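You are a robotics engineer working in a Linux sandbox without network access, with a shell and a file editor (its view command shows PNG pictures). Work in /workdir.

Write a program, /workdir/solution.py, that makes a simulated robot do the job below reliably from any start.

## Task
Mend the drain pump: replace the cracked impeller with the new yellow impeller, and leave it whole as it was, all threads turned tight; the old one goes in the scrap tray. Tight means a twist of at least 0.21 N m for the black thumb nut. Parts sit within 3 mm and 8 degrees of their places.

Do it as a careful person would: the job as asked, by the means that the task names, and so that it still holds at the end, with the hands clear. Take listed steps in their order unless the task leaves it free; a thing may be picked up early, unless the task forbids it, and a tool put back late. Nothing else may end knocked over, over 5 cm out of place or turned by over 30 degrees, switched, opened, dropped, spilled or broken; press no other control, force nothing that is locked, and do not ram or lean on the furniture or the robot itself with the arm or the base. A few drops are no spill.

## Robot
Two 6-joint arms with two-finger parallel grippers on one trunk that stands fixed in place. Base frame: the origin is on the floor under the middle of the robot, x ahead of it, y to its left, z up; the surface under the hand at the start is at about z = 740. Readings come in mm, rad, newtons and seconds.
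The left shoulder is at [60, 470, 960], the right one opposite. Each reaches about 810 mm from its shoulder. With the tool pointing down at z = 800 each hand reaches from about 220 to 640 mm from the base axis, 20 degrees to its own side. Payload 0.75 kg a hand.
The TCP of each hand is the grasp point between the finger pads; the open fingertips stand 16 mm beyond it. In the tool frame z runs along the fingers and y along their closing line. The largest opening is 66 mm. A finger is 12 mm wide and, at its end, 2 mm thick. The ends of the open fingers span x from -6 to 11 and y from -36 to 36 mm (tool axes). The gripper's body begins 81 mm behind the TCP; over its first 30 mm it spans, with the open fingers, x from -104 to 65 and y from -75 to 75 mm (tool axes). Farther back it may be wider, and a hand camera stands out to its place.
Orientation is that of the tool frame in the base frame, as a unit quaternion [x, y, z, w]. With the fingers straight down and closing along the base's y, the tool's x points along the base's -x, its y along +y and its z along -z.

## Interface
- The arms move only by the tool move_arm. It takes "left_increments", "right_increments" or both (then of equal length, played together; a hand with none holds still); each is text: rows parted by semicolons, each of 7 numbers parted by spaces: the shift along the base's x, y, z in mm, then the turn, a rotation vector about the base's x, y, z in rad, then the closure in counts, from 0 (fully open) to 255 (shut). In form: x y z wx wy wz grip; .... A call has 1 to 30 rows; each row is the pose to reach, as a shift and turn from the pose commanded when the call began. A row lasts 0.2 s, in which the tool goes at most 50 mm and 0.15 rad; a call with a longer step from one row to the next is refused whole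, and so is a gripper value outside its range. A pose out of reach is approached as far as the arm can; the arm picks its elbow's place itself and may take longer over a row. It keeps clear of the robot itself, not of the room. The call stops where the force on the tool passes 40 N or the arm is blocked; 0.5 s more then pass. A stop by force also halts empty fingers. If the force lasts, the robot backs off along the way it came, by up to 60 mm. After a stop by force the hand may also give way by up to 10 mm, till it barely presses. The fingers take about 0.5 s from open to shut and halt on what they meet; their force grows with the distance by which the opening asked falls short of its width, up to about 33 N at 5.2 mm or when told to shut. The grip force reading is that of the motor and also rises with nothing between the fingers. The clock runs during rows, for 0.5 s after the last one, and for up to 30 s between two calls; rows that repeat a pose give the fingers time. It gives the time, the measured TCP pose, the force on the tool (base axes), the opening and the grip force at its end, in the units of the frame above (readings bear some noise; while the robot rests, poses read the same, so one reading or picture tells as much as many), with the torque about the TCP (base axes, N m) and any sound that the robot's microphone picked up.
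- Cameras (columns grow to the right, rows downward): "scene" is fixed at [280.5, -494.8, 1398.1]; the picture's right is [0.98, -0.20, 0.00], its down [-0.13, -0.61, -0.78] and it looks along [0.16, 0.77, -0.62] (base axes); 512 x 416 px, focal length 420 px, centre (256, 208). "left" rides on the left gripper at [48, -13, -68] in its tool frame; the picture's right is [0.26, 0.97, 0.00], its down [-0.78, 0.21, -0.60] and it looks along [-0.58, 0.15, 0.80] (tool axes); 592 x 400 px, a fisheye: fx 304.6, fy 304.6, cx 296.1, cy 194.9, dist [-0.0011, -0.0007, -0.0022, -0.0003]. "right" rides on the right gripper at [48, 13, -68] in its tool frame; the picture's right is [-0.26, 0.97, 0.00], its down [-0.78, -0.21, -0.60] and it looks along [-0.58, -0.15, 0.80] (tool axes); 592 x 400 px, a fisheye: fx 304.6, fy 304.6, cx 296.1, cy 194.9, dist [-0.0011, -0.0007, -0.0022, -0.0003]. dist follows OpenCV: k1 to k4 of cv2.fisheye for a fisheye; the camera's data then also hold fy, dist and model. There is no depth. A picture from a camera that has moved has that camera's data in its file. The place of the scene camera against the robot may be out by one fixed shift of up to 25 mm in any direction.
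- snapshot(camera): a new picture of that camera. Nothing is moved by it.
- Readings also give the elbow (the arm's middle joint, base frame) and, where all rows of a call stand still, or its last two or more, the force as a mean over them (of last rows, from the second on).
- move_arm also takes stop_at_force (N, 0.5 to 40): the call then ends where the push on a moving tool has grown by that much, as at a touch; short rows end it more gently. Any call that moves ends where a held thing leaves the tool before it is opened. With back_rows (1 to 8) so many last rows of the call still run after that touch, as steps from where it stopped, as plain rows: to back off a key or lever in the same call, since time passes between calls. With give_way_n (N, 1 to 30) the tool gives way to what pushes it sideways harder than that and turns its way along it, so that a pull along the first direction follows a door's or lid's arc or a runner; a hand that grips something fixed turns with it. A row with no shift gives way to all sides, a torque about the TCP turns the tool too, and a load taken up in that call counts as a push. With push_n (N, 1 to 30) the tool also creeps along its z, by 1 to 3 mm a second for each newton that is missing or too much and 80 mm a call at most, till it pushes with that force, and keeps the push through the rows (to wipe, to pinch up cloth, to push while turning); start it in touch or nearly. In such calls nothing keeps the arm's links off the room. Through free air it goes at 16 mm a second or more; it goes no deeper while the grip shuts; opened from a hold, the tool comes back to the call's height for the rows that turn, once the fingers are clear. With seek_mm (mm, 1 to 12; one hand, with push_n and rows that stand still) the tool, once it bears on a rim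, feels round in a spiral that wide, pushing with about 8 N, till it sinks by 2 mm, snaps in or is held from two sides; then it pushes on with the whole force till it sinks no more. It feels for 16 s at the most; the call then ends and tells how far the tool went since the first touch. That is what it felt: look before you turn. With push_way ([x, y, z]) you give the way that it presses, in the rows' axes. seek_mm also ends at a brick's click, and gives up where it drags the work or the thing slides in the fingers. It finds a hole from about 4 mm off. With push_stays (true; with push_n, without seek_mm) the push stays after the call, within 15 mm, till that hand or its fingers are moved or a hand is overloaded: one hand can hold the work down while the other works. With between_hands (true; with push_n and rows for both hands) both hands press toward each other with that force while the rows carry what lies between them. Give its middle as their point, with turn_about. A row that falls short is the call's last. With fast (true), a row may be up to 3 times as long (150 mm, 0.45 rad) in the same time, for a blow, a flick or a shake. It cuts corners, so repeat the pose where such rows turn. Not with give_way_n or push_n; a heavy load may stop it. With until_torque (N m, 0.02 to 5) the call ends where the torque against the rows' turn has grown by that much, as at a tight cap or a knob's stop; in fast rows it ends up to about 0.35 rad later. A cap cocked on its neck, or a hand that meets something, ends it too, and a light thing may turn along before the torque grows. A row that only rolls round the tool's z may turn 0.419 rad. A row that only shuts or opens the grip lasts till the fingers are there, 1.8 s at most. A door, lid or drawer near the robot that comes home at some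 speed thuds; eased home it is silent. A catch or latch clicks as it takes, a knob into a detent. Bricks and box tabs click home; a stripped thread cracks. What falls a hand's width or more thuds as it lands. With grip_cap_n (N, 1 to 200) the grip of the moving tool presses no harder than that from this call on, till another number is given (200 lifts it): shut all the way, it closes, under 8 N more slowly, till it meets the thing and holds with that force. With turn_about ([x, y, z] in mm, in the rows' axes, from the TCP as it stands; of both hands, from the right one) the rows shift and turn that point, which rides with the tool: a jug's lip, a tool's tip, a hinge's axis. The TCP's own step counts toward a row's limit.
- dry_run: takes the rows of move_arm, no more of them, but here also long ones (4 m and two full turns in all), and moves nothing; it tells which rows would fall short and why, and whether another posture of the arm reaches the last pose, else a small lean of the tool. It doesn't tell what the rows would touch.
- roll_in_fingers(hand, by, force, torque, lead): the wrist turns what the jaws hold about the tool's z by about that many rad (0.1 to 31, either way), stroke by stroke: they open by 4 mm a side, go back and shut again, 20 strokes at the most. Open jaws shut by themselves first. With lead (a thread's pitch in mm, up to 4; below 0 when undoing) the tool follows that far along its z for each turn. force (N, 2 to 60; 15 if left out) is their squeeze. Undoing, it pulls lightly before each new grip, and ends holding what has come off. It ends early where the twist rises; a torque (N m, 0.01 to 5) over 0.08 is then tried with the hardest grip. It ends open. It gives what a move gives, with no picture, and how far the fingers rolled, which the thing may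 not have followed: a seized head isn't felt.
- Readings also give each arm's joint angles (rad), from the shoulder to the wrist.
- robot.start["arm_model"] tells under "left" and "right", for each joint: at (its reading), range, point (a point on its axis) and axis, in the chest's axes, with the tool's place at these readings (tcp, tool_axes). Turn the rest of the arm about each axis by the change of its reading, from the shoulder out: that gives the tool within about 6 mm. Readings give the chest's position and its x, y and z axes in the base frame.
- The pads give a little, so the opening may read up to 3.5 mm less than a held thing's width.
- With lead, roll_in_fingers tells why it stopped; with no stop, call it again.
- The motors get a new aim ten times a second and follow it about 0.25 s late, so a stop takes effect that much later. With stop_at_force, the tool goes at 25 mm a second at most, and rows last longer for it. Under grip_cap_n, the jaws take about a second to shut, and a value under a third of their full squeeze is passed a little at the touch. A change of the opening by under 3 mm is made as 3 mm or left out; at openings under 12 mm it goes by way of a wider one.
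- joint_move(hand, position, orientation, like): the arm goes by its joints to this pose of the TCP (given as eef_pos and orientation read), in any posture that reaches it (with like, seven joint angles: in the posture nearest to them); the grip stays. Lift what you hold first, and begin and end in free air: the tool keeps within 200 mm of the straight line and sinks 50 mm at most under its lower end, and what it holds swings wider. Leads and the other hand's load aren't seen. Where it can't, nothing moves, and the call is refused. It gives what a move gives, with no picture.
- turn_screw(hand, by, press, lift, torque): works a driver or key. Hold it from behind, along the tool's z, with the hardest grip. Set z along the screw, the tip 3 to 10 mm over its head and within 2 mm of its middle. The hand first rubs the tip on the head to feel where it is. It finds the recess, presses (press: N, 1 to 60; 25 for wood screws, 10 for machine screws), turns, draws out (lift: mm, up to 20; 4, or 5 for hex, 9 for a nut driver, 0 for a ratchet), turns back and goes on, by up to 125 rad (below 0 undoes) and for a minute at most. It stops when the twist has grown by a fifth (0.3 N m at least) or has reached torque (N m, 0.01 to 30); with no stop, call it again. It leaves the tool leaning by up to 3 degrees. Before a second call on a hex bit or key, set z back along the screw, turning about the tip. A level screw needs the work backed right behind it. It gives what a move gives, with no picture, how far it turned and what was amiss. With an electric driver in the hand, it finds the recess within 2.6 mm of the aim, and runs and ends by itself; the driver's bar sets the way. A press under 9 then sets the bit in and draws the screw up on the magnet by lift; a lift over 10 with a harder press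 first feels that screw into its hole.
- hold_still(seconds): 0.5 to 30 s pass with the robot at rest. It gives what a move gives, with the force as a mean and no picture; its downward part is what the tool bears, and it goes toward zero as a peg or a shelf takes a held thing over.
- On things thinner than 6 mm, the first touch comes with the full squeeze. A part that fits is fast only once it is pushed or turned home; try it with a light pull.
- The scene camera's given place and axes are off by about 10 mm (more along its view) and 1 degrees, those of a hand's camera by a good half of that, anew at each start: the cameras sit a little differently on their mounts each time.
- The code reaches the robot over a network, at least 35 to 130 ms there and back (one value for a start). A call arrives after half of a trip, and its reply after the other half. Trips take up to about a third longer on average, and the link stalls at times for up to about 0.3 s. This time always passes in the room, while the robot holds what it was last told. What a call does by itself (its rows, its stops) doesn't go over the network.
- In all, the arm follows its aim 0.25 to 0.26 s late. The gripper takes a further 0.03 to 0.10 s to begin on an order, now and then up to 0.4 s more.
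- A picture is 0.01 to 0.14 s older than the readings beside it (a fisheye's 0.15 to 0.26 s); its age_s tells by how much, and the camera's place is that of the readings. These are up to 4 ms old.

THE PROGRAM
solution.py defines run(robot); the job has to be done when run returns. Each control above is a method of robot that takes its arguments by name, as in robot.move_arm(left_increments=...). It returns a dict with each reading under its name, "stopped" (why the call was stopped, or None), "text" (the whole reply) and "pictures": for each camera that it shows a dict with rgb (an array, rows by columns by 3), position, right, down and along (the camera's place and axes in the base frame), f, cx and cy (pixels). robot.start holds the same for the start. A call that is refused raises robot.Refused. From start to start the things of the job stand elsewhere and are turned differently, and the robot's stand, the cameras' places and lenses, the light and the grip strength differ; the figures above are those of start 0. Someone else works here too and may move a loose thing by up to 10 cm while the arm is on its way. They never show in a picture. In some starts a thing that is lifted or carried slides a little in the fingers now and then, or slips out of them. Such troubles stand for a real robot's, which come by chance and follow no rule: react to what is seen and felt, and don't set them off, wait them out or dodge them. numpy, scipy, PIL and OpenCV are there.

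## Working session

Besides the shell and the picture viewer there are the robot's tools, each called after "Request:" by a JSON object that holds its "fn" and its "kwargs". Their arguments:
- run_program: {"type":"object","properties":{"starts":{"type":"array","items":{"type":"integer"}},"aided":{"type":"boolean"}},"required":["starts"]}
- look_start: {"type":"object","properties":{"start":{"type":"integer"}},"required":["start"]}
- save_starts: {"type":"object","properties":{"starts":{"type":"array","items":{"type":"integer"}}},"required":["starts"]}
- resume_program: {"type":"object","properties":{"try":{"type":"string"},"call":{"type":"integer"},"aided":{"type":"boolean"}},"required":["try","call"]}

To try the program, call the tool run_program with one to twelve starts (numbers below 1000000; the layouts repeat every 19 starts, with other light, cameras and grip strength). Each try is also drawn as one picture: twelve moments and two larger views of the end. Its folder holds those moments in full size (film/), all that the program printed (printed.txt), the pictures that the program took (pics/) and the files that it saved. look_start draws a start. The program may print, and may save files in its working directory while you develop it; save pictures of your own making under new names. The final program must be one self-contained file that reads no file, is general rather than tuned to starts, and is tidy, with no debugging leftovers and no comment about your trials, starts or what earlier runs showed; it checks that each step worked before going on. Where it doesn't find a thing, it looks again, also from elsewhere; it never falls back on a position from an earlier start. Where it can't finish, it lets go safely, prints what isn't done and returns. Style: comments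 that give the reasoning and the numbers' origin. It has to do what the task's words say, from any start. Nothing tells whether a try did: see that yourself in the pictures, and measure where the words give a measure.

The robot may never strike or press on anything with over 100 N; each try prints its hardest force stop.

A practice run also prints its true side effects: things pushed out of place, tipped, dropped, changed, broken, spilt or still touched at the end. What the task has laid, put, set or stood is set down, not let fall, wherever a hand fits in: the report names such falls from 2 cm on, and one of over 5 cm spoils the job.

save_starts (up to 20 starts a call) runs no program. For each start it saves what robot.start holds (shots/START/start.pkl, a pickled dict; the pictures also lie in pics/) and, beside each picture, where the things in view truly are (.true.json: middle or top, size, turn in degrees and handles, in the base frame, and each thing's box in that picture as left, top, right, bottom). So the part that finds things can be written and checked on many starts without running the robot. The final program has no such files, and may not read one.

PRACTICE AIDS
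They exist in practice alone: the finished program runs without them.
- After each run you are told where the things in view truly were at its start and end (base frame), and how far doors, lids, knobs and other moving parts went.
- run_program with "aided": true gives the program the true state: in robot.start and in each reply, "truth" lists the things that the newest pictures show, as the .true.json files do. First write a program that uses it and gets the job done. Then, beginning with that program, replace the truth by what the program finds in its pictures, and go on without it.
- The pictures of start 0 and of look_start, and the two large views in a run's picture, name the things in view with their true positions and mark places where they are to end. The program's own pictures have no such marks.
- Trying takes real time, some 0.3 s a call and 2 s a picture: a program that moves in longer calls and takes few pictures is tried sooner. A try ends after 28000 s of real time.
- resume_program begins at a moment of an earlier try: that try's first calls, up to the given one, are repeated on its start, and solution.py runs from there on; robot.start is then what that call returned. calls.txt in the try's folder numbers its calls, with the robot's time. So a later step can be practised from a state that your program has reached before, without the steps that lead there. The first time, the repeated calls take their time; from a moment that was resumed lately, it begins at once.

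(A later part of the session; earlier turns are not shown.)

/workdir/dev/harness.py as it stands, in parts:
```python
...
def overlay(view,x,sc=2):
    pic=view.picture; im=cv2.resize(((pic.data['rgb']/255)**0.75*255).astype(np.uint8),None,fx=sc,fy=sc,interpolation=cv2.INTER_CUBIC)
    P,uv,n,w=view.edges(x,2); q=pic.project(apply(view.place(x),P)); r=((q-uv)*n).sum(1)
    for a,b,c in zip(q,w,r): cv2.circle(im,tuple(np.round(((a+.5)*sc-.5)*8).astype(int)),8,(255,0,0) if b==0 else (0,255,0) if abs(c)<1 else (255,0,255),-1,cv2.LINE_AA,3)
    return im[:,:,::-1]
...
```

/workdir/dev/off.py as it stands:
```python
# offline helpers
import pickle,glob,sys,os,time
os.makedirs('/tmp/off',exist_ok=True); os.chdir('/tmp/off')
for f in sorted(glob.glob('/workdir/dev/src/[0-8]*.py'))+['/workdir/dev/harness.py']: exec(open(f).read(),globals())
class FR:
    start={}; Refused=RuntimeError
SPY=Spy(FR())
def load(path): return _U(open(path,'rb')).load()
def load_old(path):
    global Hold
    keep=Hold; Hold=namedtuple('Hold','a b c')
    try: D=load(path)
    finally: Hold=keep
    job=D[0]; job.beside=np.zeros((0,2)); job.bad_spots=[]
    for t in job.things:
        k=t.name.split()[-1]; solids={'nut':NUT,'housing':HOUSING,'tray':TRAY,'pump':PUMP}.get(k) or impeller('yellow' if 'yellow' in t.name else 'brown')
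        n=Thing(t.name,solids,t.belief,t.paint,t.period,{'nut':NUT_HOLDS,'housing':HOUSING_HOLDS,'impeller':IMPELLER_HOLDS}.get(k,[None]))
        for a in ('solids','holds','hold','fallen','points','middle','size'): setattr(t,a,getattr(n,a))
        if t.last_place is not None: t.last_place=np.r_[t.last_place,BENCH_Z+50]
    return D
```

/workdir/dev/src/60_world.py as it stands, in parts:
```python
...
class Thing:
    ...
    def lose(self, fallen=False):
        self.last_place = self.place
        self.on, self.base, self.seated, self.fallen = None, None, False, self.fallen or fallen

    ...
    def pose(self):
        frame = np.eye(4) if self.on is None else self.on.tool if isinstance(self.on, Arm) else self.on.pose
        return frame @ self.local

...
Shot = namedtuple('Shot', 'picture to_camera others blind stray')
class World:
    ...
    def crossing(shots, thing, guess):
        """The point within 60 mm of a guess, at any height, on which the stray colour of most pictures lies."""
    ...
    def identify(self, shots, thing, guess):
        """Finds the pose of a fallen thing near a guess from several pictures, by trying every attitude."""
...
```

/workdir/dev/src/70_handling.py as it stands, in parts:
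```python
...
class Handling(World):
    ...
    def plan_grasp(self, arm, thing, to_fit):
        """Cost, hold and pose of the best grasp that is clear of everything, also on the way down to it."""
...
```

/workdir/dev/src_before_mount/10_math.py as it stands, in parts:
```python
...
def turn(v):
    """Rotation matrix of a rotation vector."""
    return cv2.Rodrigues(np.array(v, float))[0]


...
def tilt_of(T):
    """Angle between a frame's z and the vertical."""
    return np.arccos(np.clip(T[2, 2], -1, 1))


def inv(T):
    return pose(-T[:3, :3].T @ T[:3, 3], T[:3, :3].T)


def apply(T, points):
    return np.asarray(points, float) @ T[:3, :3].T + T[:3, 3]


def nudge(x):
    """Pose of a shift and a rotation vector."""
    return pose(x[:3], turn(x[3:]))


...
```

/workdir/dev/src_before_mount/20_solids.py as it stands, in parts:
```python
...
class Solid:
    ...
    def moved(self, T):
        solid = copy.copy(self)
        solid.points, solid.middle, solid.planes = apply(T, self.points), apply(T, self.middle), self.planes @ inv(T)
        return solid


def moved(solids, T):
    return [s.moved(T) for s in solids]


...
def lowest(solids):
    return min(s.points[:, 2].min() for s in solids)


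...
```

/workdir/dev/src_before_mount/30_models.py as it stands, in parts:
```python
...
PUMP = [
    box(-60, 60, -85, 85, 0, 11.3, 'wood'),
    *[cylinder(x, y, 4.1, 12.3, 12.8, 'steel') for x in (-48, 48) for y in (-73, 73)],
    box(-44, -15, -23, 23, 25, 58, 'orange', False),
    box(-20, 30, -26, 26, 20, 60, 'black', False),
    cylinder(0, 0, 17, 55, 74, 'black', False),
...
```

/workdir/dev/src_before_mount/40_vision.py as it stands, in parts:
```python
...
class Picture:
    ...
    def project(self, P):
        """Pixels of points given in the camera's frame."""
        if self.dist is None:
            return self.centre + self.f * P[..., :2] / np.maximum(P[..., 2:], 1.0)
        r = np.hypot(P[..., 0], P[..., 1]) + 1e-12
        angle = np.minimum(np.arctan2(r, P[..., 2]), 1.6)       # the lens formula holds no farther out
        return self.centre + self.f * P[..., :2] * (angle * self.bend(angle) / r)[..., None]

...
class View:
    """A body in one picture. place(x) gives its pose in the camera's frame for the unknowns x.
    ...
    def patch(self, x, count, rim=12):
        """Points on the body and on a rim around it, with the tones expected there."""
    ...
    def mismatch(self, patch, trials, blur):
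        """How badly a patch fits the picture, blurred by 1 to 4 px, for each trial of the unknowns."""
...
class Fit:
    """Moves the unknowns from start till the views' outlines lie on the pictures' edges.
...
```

```bash
cd /workdir/runs/057_start69 && sed -n '/step 7/,$p' log.txt | grep "^[>!~]" | cut -c1-260 | head -70; ls ids
```

```text
> #357 (1) travel left  ->  
> #359 (2) look left ->  
> #359 (0) refind left  pump housing -> True (array([337.8, 376.6, 740. ]), 30, [])
> plan left cost 0.3 hold 0 lean 0 inhand 0 [ 0.3  0.2  2.3 -0.   0.6  1. ] 0.1s
> #360 (1) travel left  ->  
> #363 (2) look left ->  
> #363 (0) refind left  pump housing -> True (array([337.6, 376.1, 740. ]), 30, [])
> plan left cost 0.3 hold 0 lean 0 inhand 0 [ 0.3  0.2  2.3 -0.   0.6  1. ] 0.2s
> #366 (2) look left ->  
> #367 (1) settle   ->  [-0.3  0.9 -0.2]
> #368 (5) grip left pump housing  ->  
> #371 (2) look left ->  ('pump housing', 'local', array([-0.1,  0.1, 52.2]), array([-0., -0., -0.]), 'rel', array([-158.3,  225.7,  -53.9]), [])
> #371 (15) pick pump housing ->  
! #373 594s in travel left : the pump housing slipped out of the fingers
> #378 (1) travel left  ->  
> #381 (2) look left ->  
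> #382 (1) travel left  ->  
> #384 (2) look left ->  
> #385 (1) travel left  ->  
> #387 (2) look left ->  
> #388 (1) travel left  ->  
> #390 (2) look left ->  
> #390 (9) inspect pump housing  -> False (array([752., 298., 759.]), False, [])
> #391 (1) travel left  ->  
> #393 (2) look left ->  
> #394 (1) travel left  ->  
> #396 (2) look left ->  
> #397 (1) travel left  ->  
> #399 (2) look left ->  
> #399 (9) inspect pump housing  -> False (array([369., 333., 818.]), False, [])
> #400 (1) travel left  ->  
> #402 (2) look left ->  
> #403 (1) travel left  ->  
> #405 (2) look left ->  
> #406 (1) travel left  ->  
> #408 (2) look left ->  
> #409 (1) travel left  ->  
> #411 (2) look left ->  
> #412 (1) travel left  ->  
> #414 (2) look left ->  
> #414 (9) inspect pump housing  -> False (array([234., 299., 759.]), False, [])
> #416 (2) travel right  ->  
> #419 (2) look right ->  
> #421 (2) travel left  ->  
> #423 (2) look left ->  
> #425 (2) travel right  ->  
> #427 (2) look right ->  
> #429 (2) travel left  ->  
> #431 (2) look left ->  
> #433 (2) travel right  ->  
> #435 (2) look right ->  
> #436 (1) travel right  ->  
> #438 (2) look right ->  
> #440 (2) travel left  ->  
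> #442 (2) look left ->  
> #443 (1) travel left  ->  
> #445 (2) look left ->  
> #446 (1) travel left  ->  
> #448 (2) look left ->  
> #448 (10) inspect pump housing  -> False (array([337., -59., 759.]), False, [])
> #450 (2) travel right  ->  
> #452 (2) look right ->  
> #453 (1) travel right  ->  
> #455 (2) look right ->  
> #456 (1) travel right  ->  
> #458 (2) look right ->  
> #458 (10) inspect pump housing  -> False (array([ 313., -240.,  759.]), False, [])
> #460 (2) travel left  ->  
> #462 (2) look left ->  
> #463 (1) travel left  ->  
0390.pkl
0399.pkl
0414.pkl
0448.pkl
0458.pkl
0483.pkl
0492.pkl
0507.pkl
0555.pkl
0564.pkl
0579.pkl
0627.pkl
0642.pkl
0659.pkl
0699.pkl
0714.pkl
0731.pkl
0771.pkl
0780.pkl
0795.pkl
0843.pkl
0858.pkl
0875.pkl
0915.pkl
0924.pkl
0939.pkl
0987.pkl
1002.pkl
1019.pkl
```

```bash
cd /workdir/runs/057_start69 && sed -n '/step 6/,/step 7/p' log.txt | grep "^[>!~]" | grep -v "travel\|look left ->  $" | cut -c1-200 | head -50
```

```text
> #253 (0) refind left  yellow impeller -> True (array([599.8, 149.2, 740. ]), -5, [])
> plan left cost 5.2 hold 0 lean 11 inhand 11 [ 0.6  1.1  0.6 -0.1  1.2 -2.5] 0.5s
> #258 (0) refind left  yellow impeller -> True (array([600.7, 148.3, 740.4]), -4, [])
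> plan left cost 5.6 hold 0 lean 11 inhand 11 [ 0.6  1.1  0.7 -0.1  1.2  0.3] 0.5s
> #262 (0) refind left  yellow impeller -> True (array([600.1, 148.6, 740.7]), -4, [])
> plan left cost 5.0 hold 0 lean 11 inhand 11 [ 0.6  1.1  0.6 -0.1  1.2 -2.5] 0.4s
> #266 (0) refind left  yellow impeller -> True (array([600.7, 148.7, 740.9]), -4, [])
> plan left cost 5.4 hold 0 lean 11 inhand 11 [ 0.6  1.1  0.7 -0.1  1.2  0.3] 0.4s
> #270 (0) refind left  yellow impeller -> True (array([599.9, 148.7, 741. ]), -4, [])
> plan left cost 4.8 hold 0 lean 11 inhand 11 [ 0.6  1.1  0.6 -0.1  1.2 -2.5] 0.4s
> #274 (0) refind left  yellow impeller -> True (array([600.8, 148.5, 741.2]), -4, [])
> plan left cost 5.3 hold 0 lean 11 inhand 11 [ 0.6  1.1  0.7 -0.1  1.2  0.3] 0.8s
> #278 (0) refind left  yellow impeller -> True (array([599.7, 148.9, 741.2]), -4, [])
! #278 467s in pick yellow impeller: the views of the yellow impeller do not agree
> #284 (0) refind left  yellow impeller -> True (array([599.7, 148.7, 741.2]), -4, [])
> plan left cost 4.7 hold 0 lean 11 inhand 11 [ 0.6  1.1  0.6 -0.1  1.2 -2.5] 0.2s
> #288 (0) refind left  yellow impeller -> True (array([600.8, 148.8, 741.3]), -4, [])
> plan left cost 4.9 hold 0 lean 11 inhand 11 [ 0.6  1.1  0.6 -0.1  1.2 -2.5] 0.3s
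> #296 (5) settle   ->  [0.4 0.  0.8]
> #297 (9) grip left yellow impeller  ->  
> #300 (2) look left ->  ('yellow impeller', 'local', array([-3.6, -0.1, 30.3]), array([-18.,  -0., 179.]), 'rel', array([110.2,  -5.9, -45. ]), [])
> #300 (20) pick yellow impeller ->  
> #303 (2) look left ->  ('yellow impeller', 'local', array([-3.7, -0.1, 30.6]), array([-18.,  -1., 179.]), 'rel', array([ 98.3, 211.7, -37.1]), [])
> #308 (3) slide -16.1 7.0  -> False (array([ 2.54, -0.34, 10.89]), array([591.9, 358.4, 771.8]))
> #311 (7) lower left 740.0 ->  
> #311 (11) put_down left  ->  
> #315 (0) refind left  yellow impeller -> True (array([593.9, 359.8, 740. ]), 38, [])
> plan left cost 0.3 hold 0 lean 0 inhand 0 [ 0.2  0.9  1.1 -0.   1.2 -0.6] 0.1s
> #319 (0) refind left  yellow impeller -> True (array([593.8, 359.8, 740.3]), 38, [])
> plan left cost 0.3 hold 0 lean 0 inhand 0 [ 0.2  0.9  1.1 -0.   1.2 -0.6] 0.1s
> #323 (1) settle   ->  [0.6 0.6 0.2]
> #324 (5) grip left yellow impeller  ->  
> #327 (2) look left ->  ('yellow impeller', 'local', array([ 0.1, -0.1, 31.4]), array([  1.,  -1., -90.]), 'rel', array([100.5, 207.1, -54.2]), [])
> #327 (16) pick yellow impeller ->  
> #330 (2) look left ->  ('yellow impeller', 'local', array([ 0.3, -0.1, 31. ]), array([  0.,  -0., -95.]), 'rel', array([-2.4,  1.4, 42.2]), [])
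> #333 (2) look left ->  ('yellow impeller', 'local', array([ 0.3, -0.1, 30.9]), array([  0.,  -0., -99.]), 'rel', array([-2. ,  0.5, 22.7]), [])
> #338 (5) settle   ->  [-0.3 -0.6  0.3]
> #341 (3) slide -7.7 32.0  -> True (array([-2.35,  1.2 ,  8.42]), array([494.4, 151.8, 859.6]))
> #346 (5) slide -13.1 32.0  -> False (array([-4.81,  3.97, 31.96]), array([495.1, 151.6, 854.4]))
> #348 (2) look left ->  ('yellow impeller', 'local', array([ 0.3,  0.1, 30.5]), array([   0.,   -0., -100.]), 'rel', array([0.2, 0.1, 2.4]), [])
> #349 (69) put_on yellow impeller 0.0 32.0 ->  
> #356 (5) gauge yellow impeller ->  0.2
```

```bash
cd /workdir/dev && cat > t42.py <<'E'
import os; os.environ['NOFIT']='1'
exec(open('/workdir/dev/off.py').read())
rows=[]
for n in sys.argv[2:]:
    job,S,th,guess,truth=load('/workdir/runs/%s/ids/%s.pkl'%(sys.argv[1],n))
    shots=[Shot(Picture(s[0]),*s[1:]) for s in S]
    print(n,guess,job.crossing(shots,th,guess),[inv(s.to_camera)[:3,3].round() for s in shots])
    ims=[]
    for s in shots:
        im=s.picture.data['rgb'].copy(); c,_=cv2.findContours(s.stray.astype(np.uint8),cv2.RETR_LIST,cv2.CHAIN_APPROX_NONE); cv2.drawContours(im,c,-1,(0,255,0),1)
        cv2.circle(im,tuple(s.picture.project(apply(s.to_camera,guess)).astype(int).tolist()),4,(255,0,0),-1); ims.append(im[:,:,::-1])
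    rows.append(np.hstack(ims))
cv2.imwrite('/tmp/a.png',np.vstack(rows))
E
python3 t42.py 057_start69 0414 0507; grep -B12 "^> #414 (9)" ../runs/057_start69/log.txt | cut -c1-150
```

```text
0414 [233.91 298.99 758.77] (array([233.91, 286.99, 785.  ]), np.float32(0.59411037)) [array([273., 418., 987.]), array([170., 345., 988.]), array([124., 239., 985.])]
0507 [233.62 299.1  758.77] (array([233.62, 287.1 , 785.  ]), np.float32(0.60038704)) [array([272., 418., 988.]), array([171., 344., 989.]), array([125., 239., 986.])]
      lead [ 2.6 -5.4  5.3] dq [  0.  -3. -19.  -0.   4.   5.]
> #412 (1) travel left  ->  
    meas pump FAILED
> #414 (2) look left ->  
    fit/0414_220 share 0.07 n 19 surprise 0.9
    fit/0414_221 share 0.08 n 20 surprise 1.2
    fit/0414_222 share 0.09 n 25 surprise 1.3
    fit/0414_223 share 0.07 n 21 surprise 0.9
    fit/0414_224 share 0.09 n 29 surprise 0.8
    fit/0414_225 share 0.06 n 20 surprise 1.0
    fit/0414_226 share 0.09 n 26 surprise 0.8
    fit/0414_227 share 0.12 n 37 surprise 1.4
> #414 (9) inspect pump housing  -> False (array([234., 299., 759.]), False, [])
```

View /tmp/a.png

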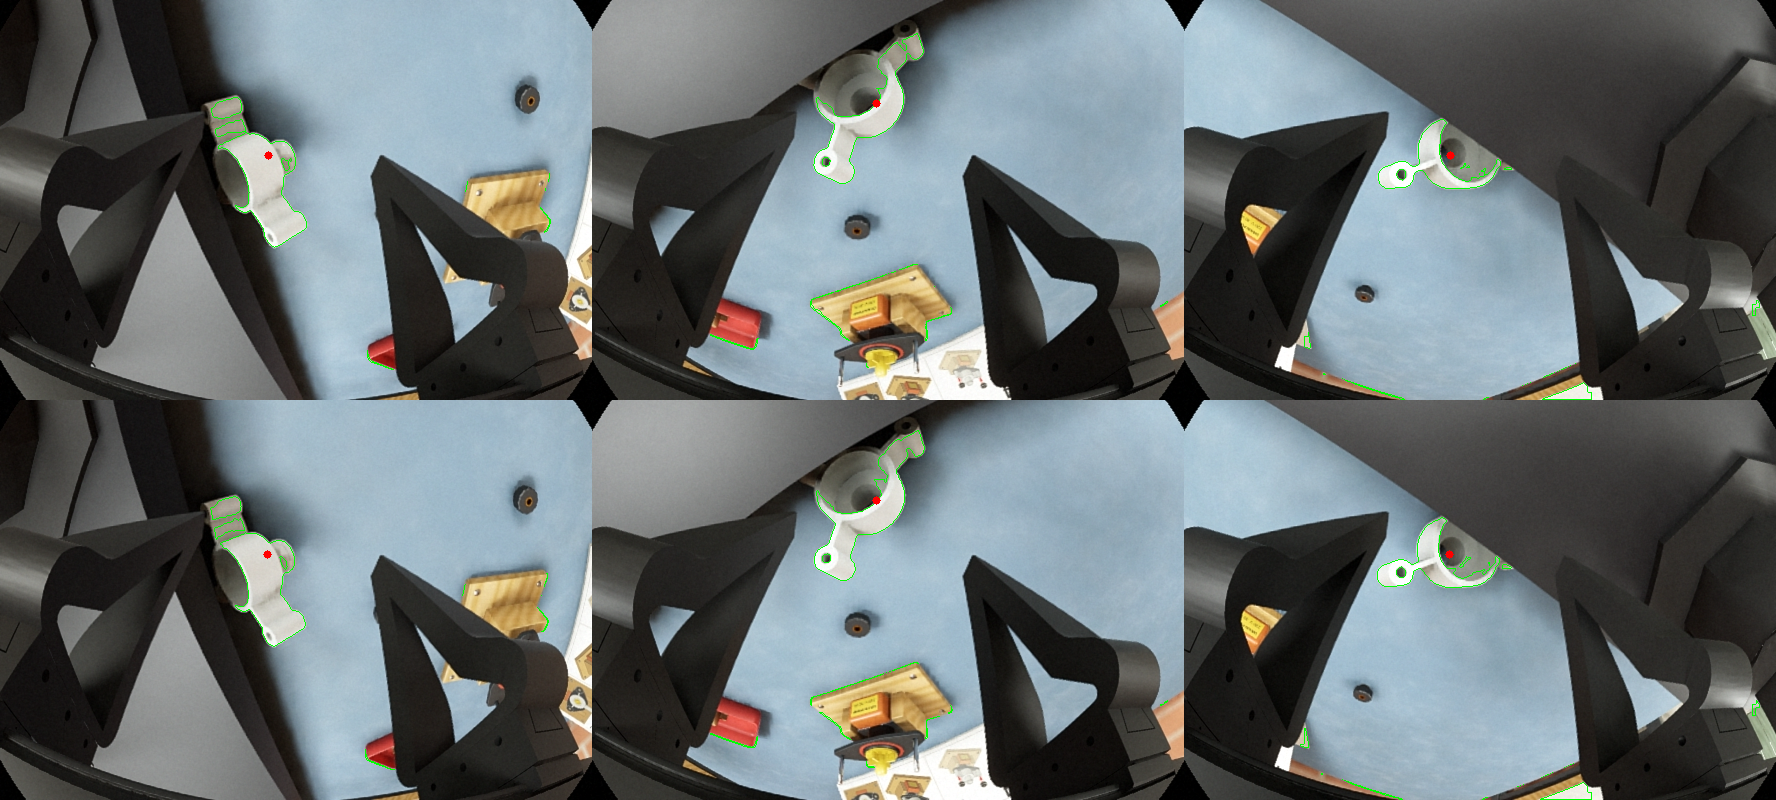

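```bash
cd /workdir/dev && grep -n "^  #40[69]\|^  #412" -A1 ../runs/057_start69/log.txt | cut -c1-200; cat > t43.py <<'E'
import os; os.environ['NOFIT']='1'
exec(open('/workdir/dev/off.py').read())
job,S,th,guess,truth=load('/workdir/runs/057_start69/ids/0414.pkl')
shots=[Shot(Picture(s[0]),*s[1:]) for s in S]
print(job.left.q,job.belief['left lasting'],job.belief['left local'])
ims=[];ims2=[]
for s in shots:
    v=View(s.picture,PUMP,lambda x:s.to_camera@job.pump.pose,[],s.blind); im=overlay(v,np.zeros(6),1).copy()
    for t in job.nuts+[job.tray]: cv2.circle(im,tuple(s.picture.project(apply(s.to_camera,t.place)).astype(int).tolist()),2,(0,0,255),-1)
    for y in range(-100,600,10):
        for z,c in ((832,(0,255,255)),(740,(255,255,0))): cv2.circle(im,tuple(s.picture.project(apply(s.to_camera,[177,y,z])).astype(int).tolist()),1,c,-1)
    cv2.circle(im,tuple(s.picture.project(apply(s.to_camera,[216,285,762])).astype(int).tolist()),3,(255,0,0),-1)
    ims.append(im)
cv2.imwrite('/tmp/a.png',np.hstack(ims))
E
python3 t43.py; sed -n '/def attitudes/,/^$/p' src/*.py
```

```text
1102:  #406 661.7 move_arm l  p[260.2, 367.5, 904.7] w66.0 g0.0 F[1.0, -0.1, 2.7] T[0.02, 0.05, 0.0]  
1103-      lead [-0.8  0.7  0.4] dq [-2. -7.  5.  1. -2. -2.]
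--
1108:  #409 667.0 move_arm l  p[212.3, 319.8, 905.5] w66.0 g0.1 F[0.9, 1.7, -0.7] T[0.01, -0.1, -0.12]  
1109-      lead [ 0.8 -2.8  2.7] dq [ 7. -7. -5. -1. -2.  9.]
--
1114:  #412 672.4 move_arm l  p[163.9, 274.0, 902.1] w66.0 g0.1 F[-1.0, 4.5, -1.1] T[0.05, -0.02, -0.14]  
1115-      lead [ 2.6 -5.4  5.3] dq [  0.  -3. -19.  -0.   4.   5.]
[ 1.09 -0.28  2.42 -0.01  1.02  1.61] [-0.    0.   -0.    0.01 -0.02 -0.1  -0.06  0.54 -0.72] [-0.02  0.01 -0.    0.    0.   -0.  ]
def attitudes(period, count=48):
    """Rotations some 30 degrees apart, all round, for a body that looks the same after a turn by period about its z."""
    for k in range(count):
        axis = turn(2.4 * k * UP) @ turn([0, np.arccos(1 - 2 * k / (count - 1)), 0])       # a golden-angle spiral
        for spin in np.linspace(0, period, max(1, round(period / 0.55)), endpoint=False):
            yield axis @ turn(spin * UP)
```

View /tmp/a.png

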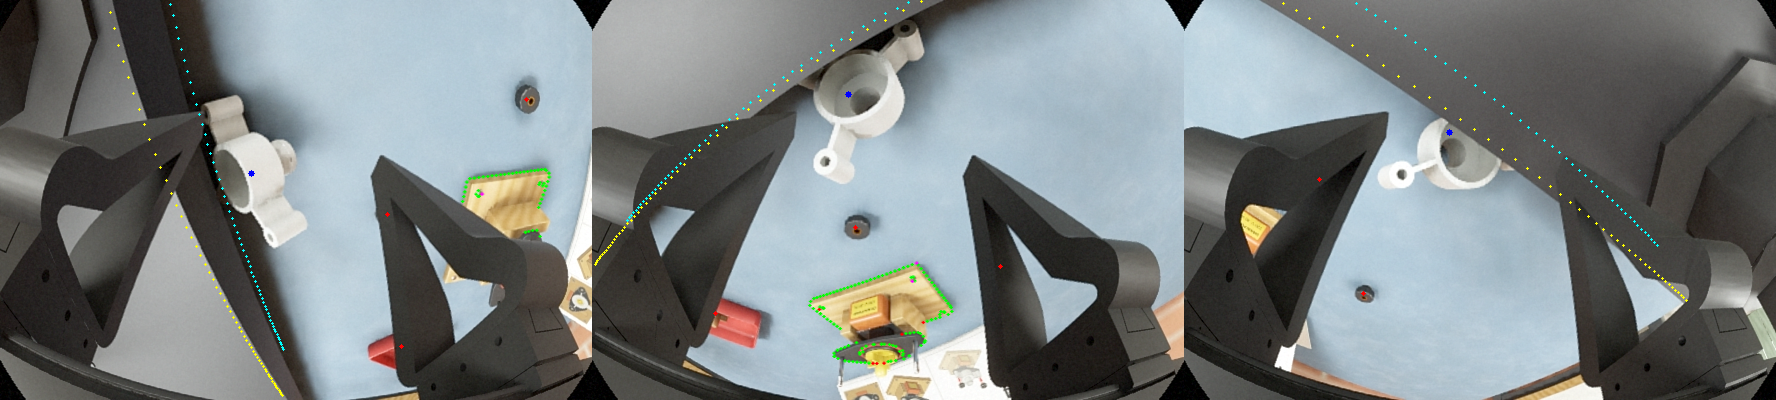

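```bash
cd /workdir/dev && ls ../runs/*/ids/*.pkl | awk -F/ '{print $3}' | uniq -c | tr '\n' ' '; nproc; cat > t44.py <<'E'
import os; os.environ['NOFIT']='1'
exec(open('/workdir/dev/off.py').read())
job,S,th,guess,truth=load('/workdir/runs/057_start69/ids/0414.pkl')
shots=[Shot(Picture(s[0]),*s[1:]) for s in S]
def log(*a): print(a[0].split('share')[1],end=';')
for p in ([216,285,762],[226,286,770],[234,287,765],[234,287,785]):
    job.crossing=lambda *a:(np.array(p,float),1)
    th.lose(); t=time.time(); ok=job.identify(shots,th,guess); print('\n',p,ok,ok and (th.place,np.degrees(tilt_of(th.pose))),time.time()-t)
    if ok:
        c,h,G=job.plan_grasp(job.left,th,True); print(c,h,G)
E
python3 t44.py
```

```text
      6 040_start11       8 040_start3       2 040_start5       2 040_start7       3 040_start8       2 040_start9       3 041_start12       2 041_start14      28 041_start15       4 041_start16       7 041_start17      18 041_start18      13 042_start1      10 042_start10       6 042_start15       1 042_start18       3 042_start20      86 042_start21       2 042_start22       2 055_start41      10 056_start61      29 057_start69 2
 0.09 n 24 surprise 0.8; 0.12 n 35 surprise 1.0; 0.07 n 21 surprise 0.7; 0.08 n 22 surprise 0.7; 0.09 n 27 surprise 0.5; 0.07 n 21 surprise 1.3; 0.11 n 35 surprise 1.2; 0.13 n 37 surprise 0.8;
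 [216, 285, 762] False False 7.347070217132568
 0.08 n 27 surprise 1.6; 0.08 n 20 surprise 1.1; 0.11 n 31 surprise 0.9; 0.11 n 29 surprise 1.0; 0.08 n 21 surprise 1.0; 0.10 n 32 surprise 0.9; 0.07 n 17 surprise 0.4; 0.09 n 29 surprise 0.8;
 [226, 286, 770] False False 6.173531532287598
 0.07 n 17 surprise 0.4; 0.06 n 17 surprise 0.9; 0.10 n 25 surprise 0.9; 0.10 n 29 surprise 0.9; 0.11 n 39 surprise 1.3; 0.10 n 29 surprise 1.0; 0.09 n 27 surprise 1.1; 0.10 n 24 surprise 1.1;
 [234, 287, 765] False False 6.358011960983276
 0.09 n 35 surprise 0.6; 0.10 n 28 surprise 0.7; 0.07 n 17 surprise 0.7; 0.06 n 16 surprise 0.9; 0.05 n 14 surprise 1.2; 0.06 n 15 surprise 0.7; 0.08 n 22 surprise 0.9; 0.10 n 31 surprise 0.6;
 [234, 287, 785] False False 6.380871534347534
```

```bash
cd /workdir/dev && cat > t45.py <<'E'
import os; os.environ['NOFIT']='1'
exec(open('/workdir/dev/off.py').read())
from scipy.optimize import least_squares
job,S,th,guess,truth=load('/workdir/runs/057_start69/ids/0414.pkl')
shots=[Shot(Picture(s[0]),*s[1:]) for s in S]
def log(*a): print(a[0])
# hand-picked: ear holes (underside) and bowl's centre
obs=[(1,'a',(826-592,161)),(1,'b',(905-592,29)),(1,'c',(856-592,86)),(2,'a',(1402-1184,174)),(0,'a',(269,237)),(0,'b',(208,117)),(0,'c',(232,180))]
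best=[]
for sg in (1,-1):
    M={'a':(-12,54*sg,0),'b':(-12,-54*sg,0),'c':(0,0,0)}
    def T(x): return pose(x[:3],turn(x[3:]))
    def res(x): return np.concatenate([shots[k].picture.project(apply(shots[k].to_camera@T(x),M[n]))-uv for k,n,uv in obs])
    for k in range(8):
        r=least_squares(res,np.r_[220,285,780,np.random.randn(3)*1.5]); best.append((r.cost,sg,T(r.x)))
ims=[]
for sg in (1,-1):
    c,_,T0=min([b for b in best if b[1]==sg],key=lambda b:b[0]); print(c,sg,apply(T0,th.middle),np.degrees(tilt_of(T0)))
    views=[View(s.picture,th.solids,lambda x,s=s:s.to_camera@T0@nudge(x),s.others,s.blind) for s in shots]
    f=Fit(views,np.zeros(6),np.zeros(6),np.diag([5,5,5,.1,.1,.1]),(6,4,3,2,2))
    print([v.mismatch(v.patch(f.x,700),[f.x],1) for v in views],lowest(moved(th.solids,T0@nudge(f.x))))
    ims.append(np.hstack([overlay(v,f.x,1) for v in views]))
    if f.share>.5: np.save('/tmp/T69.npy',T0@nudge(f.x))
cv2.imwrite('/tmp/a.png',np.vstack(ims))
E
python3 t45.py
```

```text
11.3512462320465 1 [190.36 297.51 797.66] 53.654153269822515
    fit/0000_001 share 0.29 n 71 surprise 0.5
[array([1.16], dtype=float32), array([0.97], dtype=float32), array([0.57], dtype=float32)] 752.7659647824835
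11.351246232109236 -1 [221.72 295.93 774.56] 126.34589053749039
    fit/0000_002 share 0.88 n 268 surprise 1.4
[array([0.67], dtype=float32), array([0.75], dtype=float32), array([0.48], dtype=float32)] 738.60990340152
```

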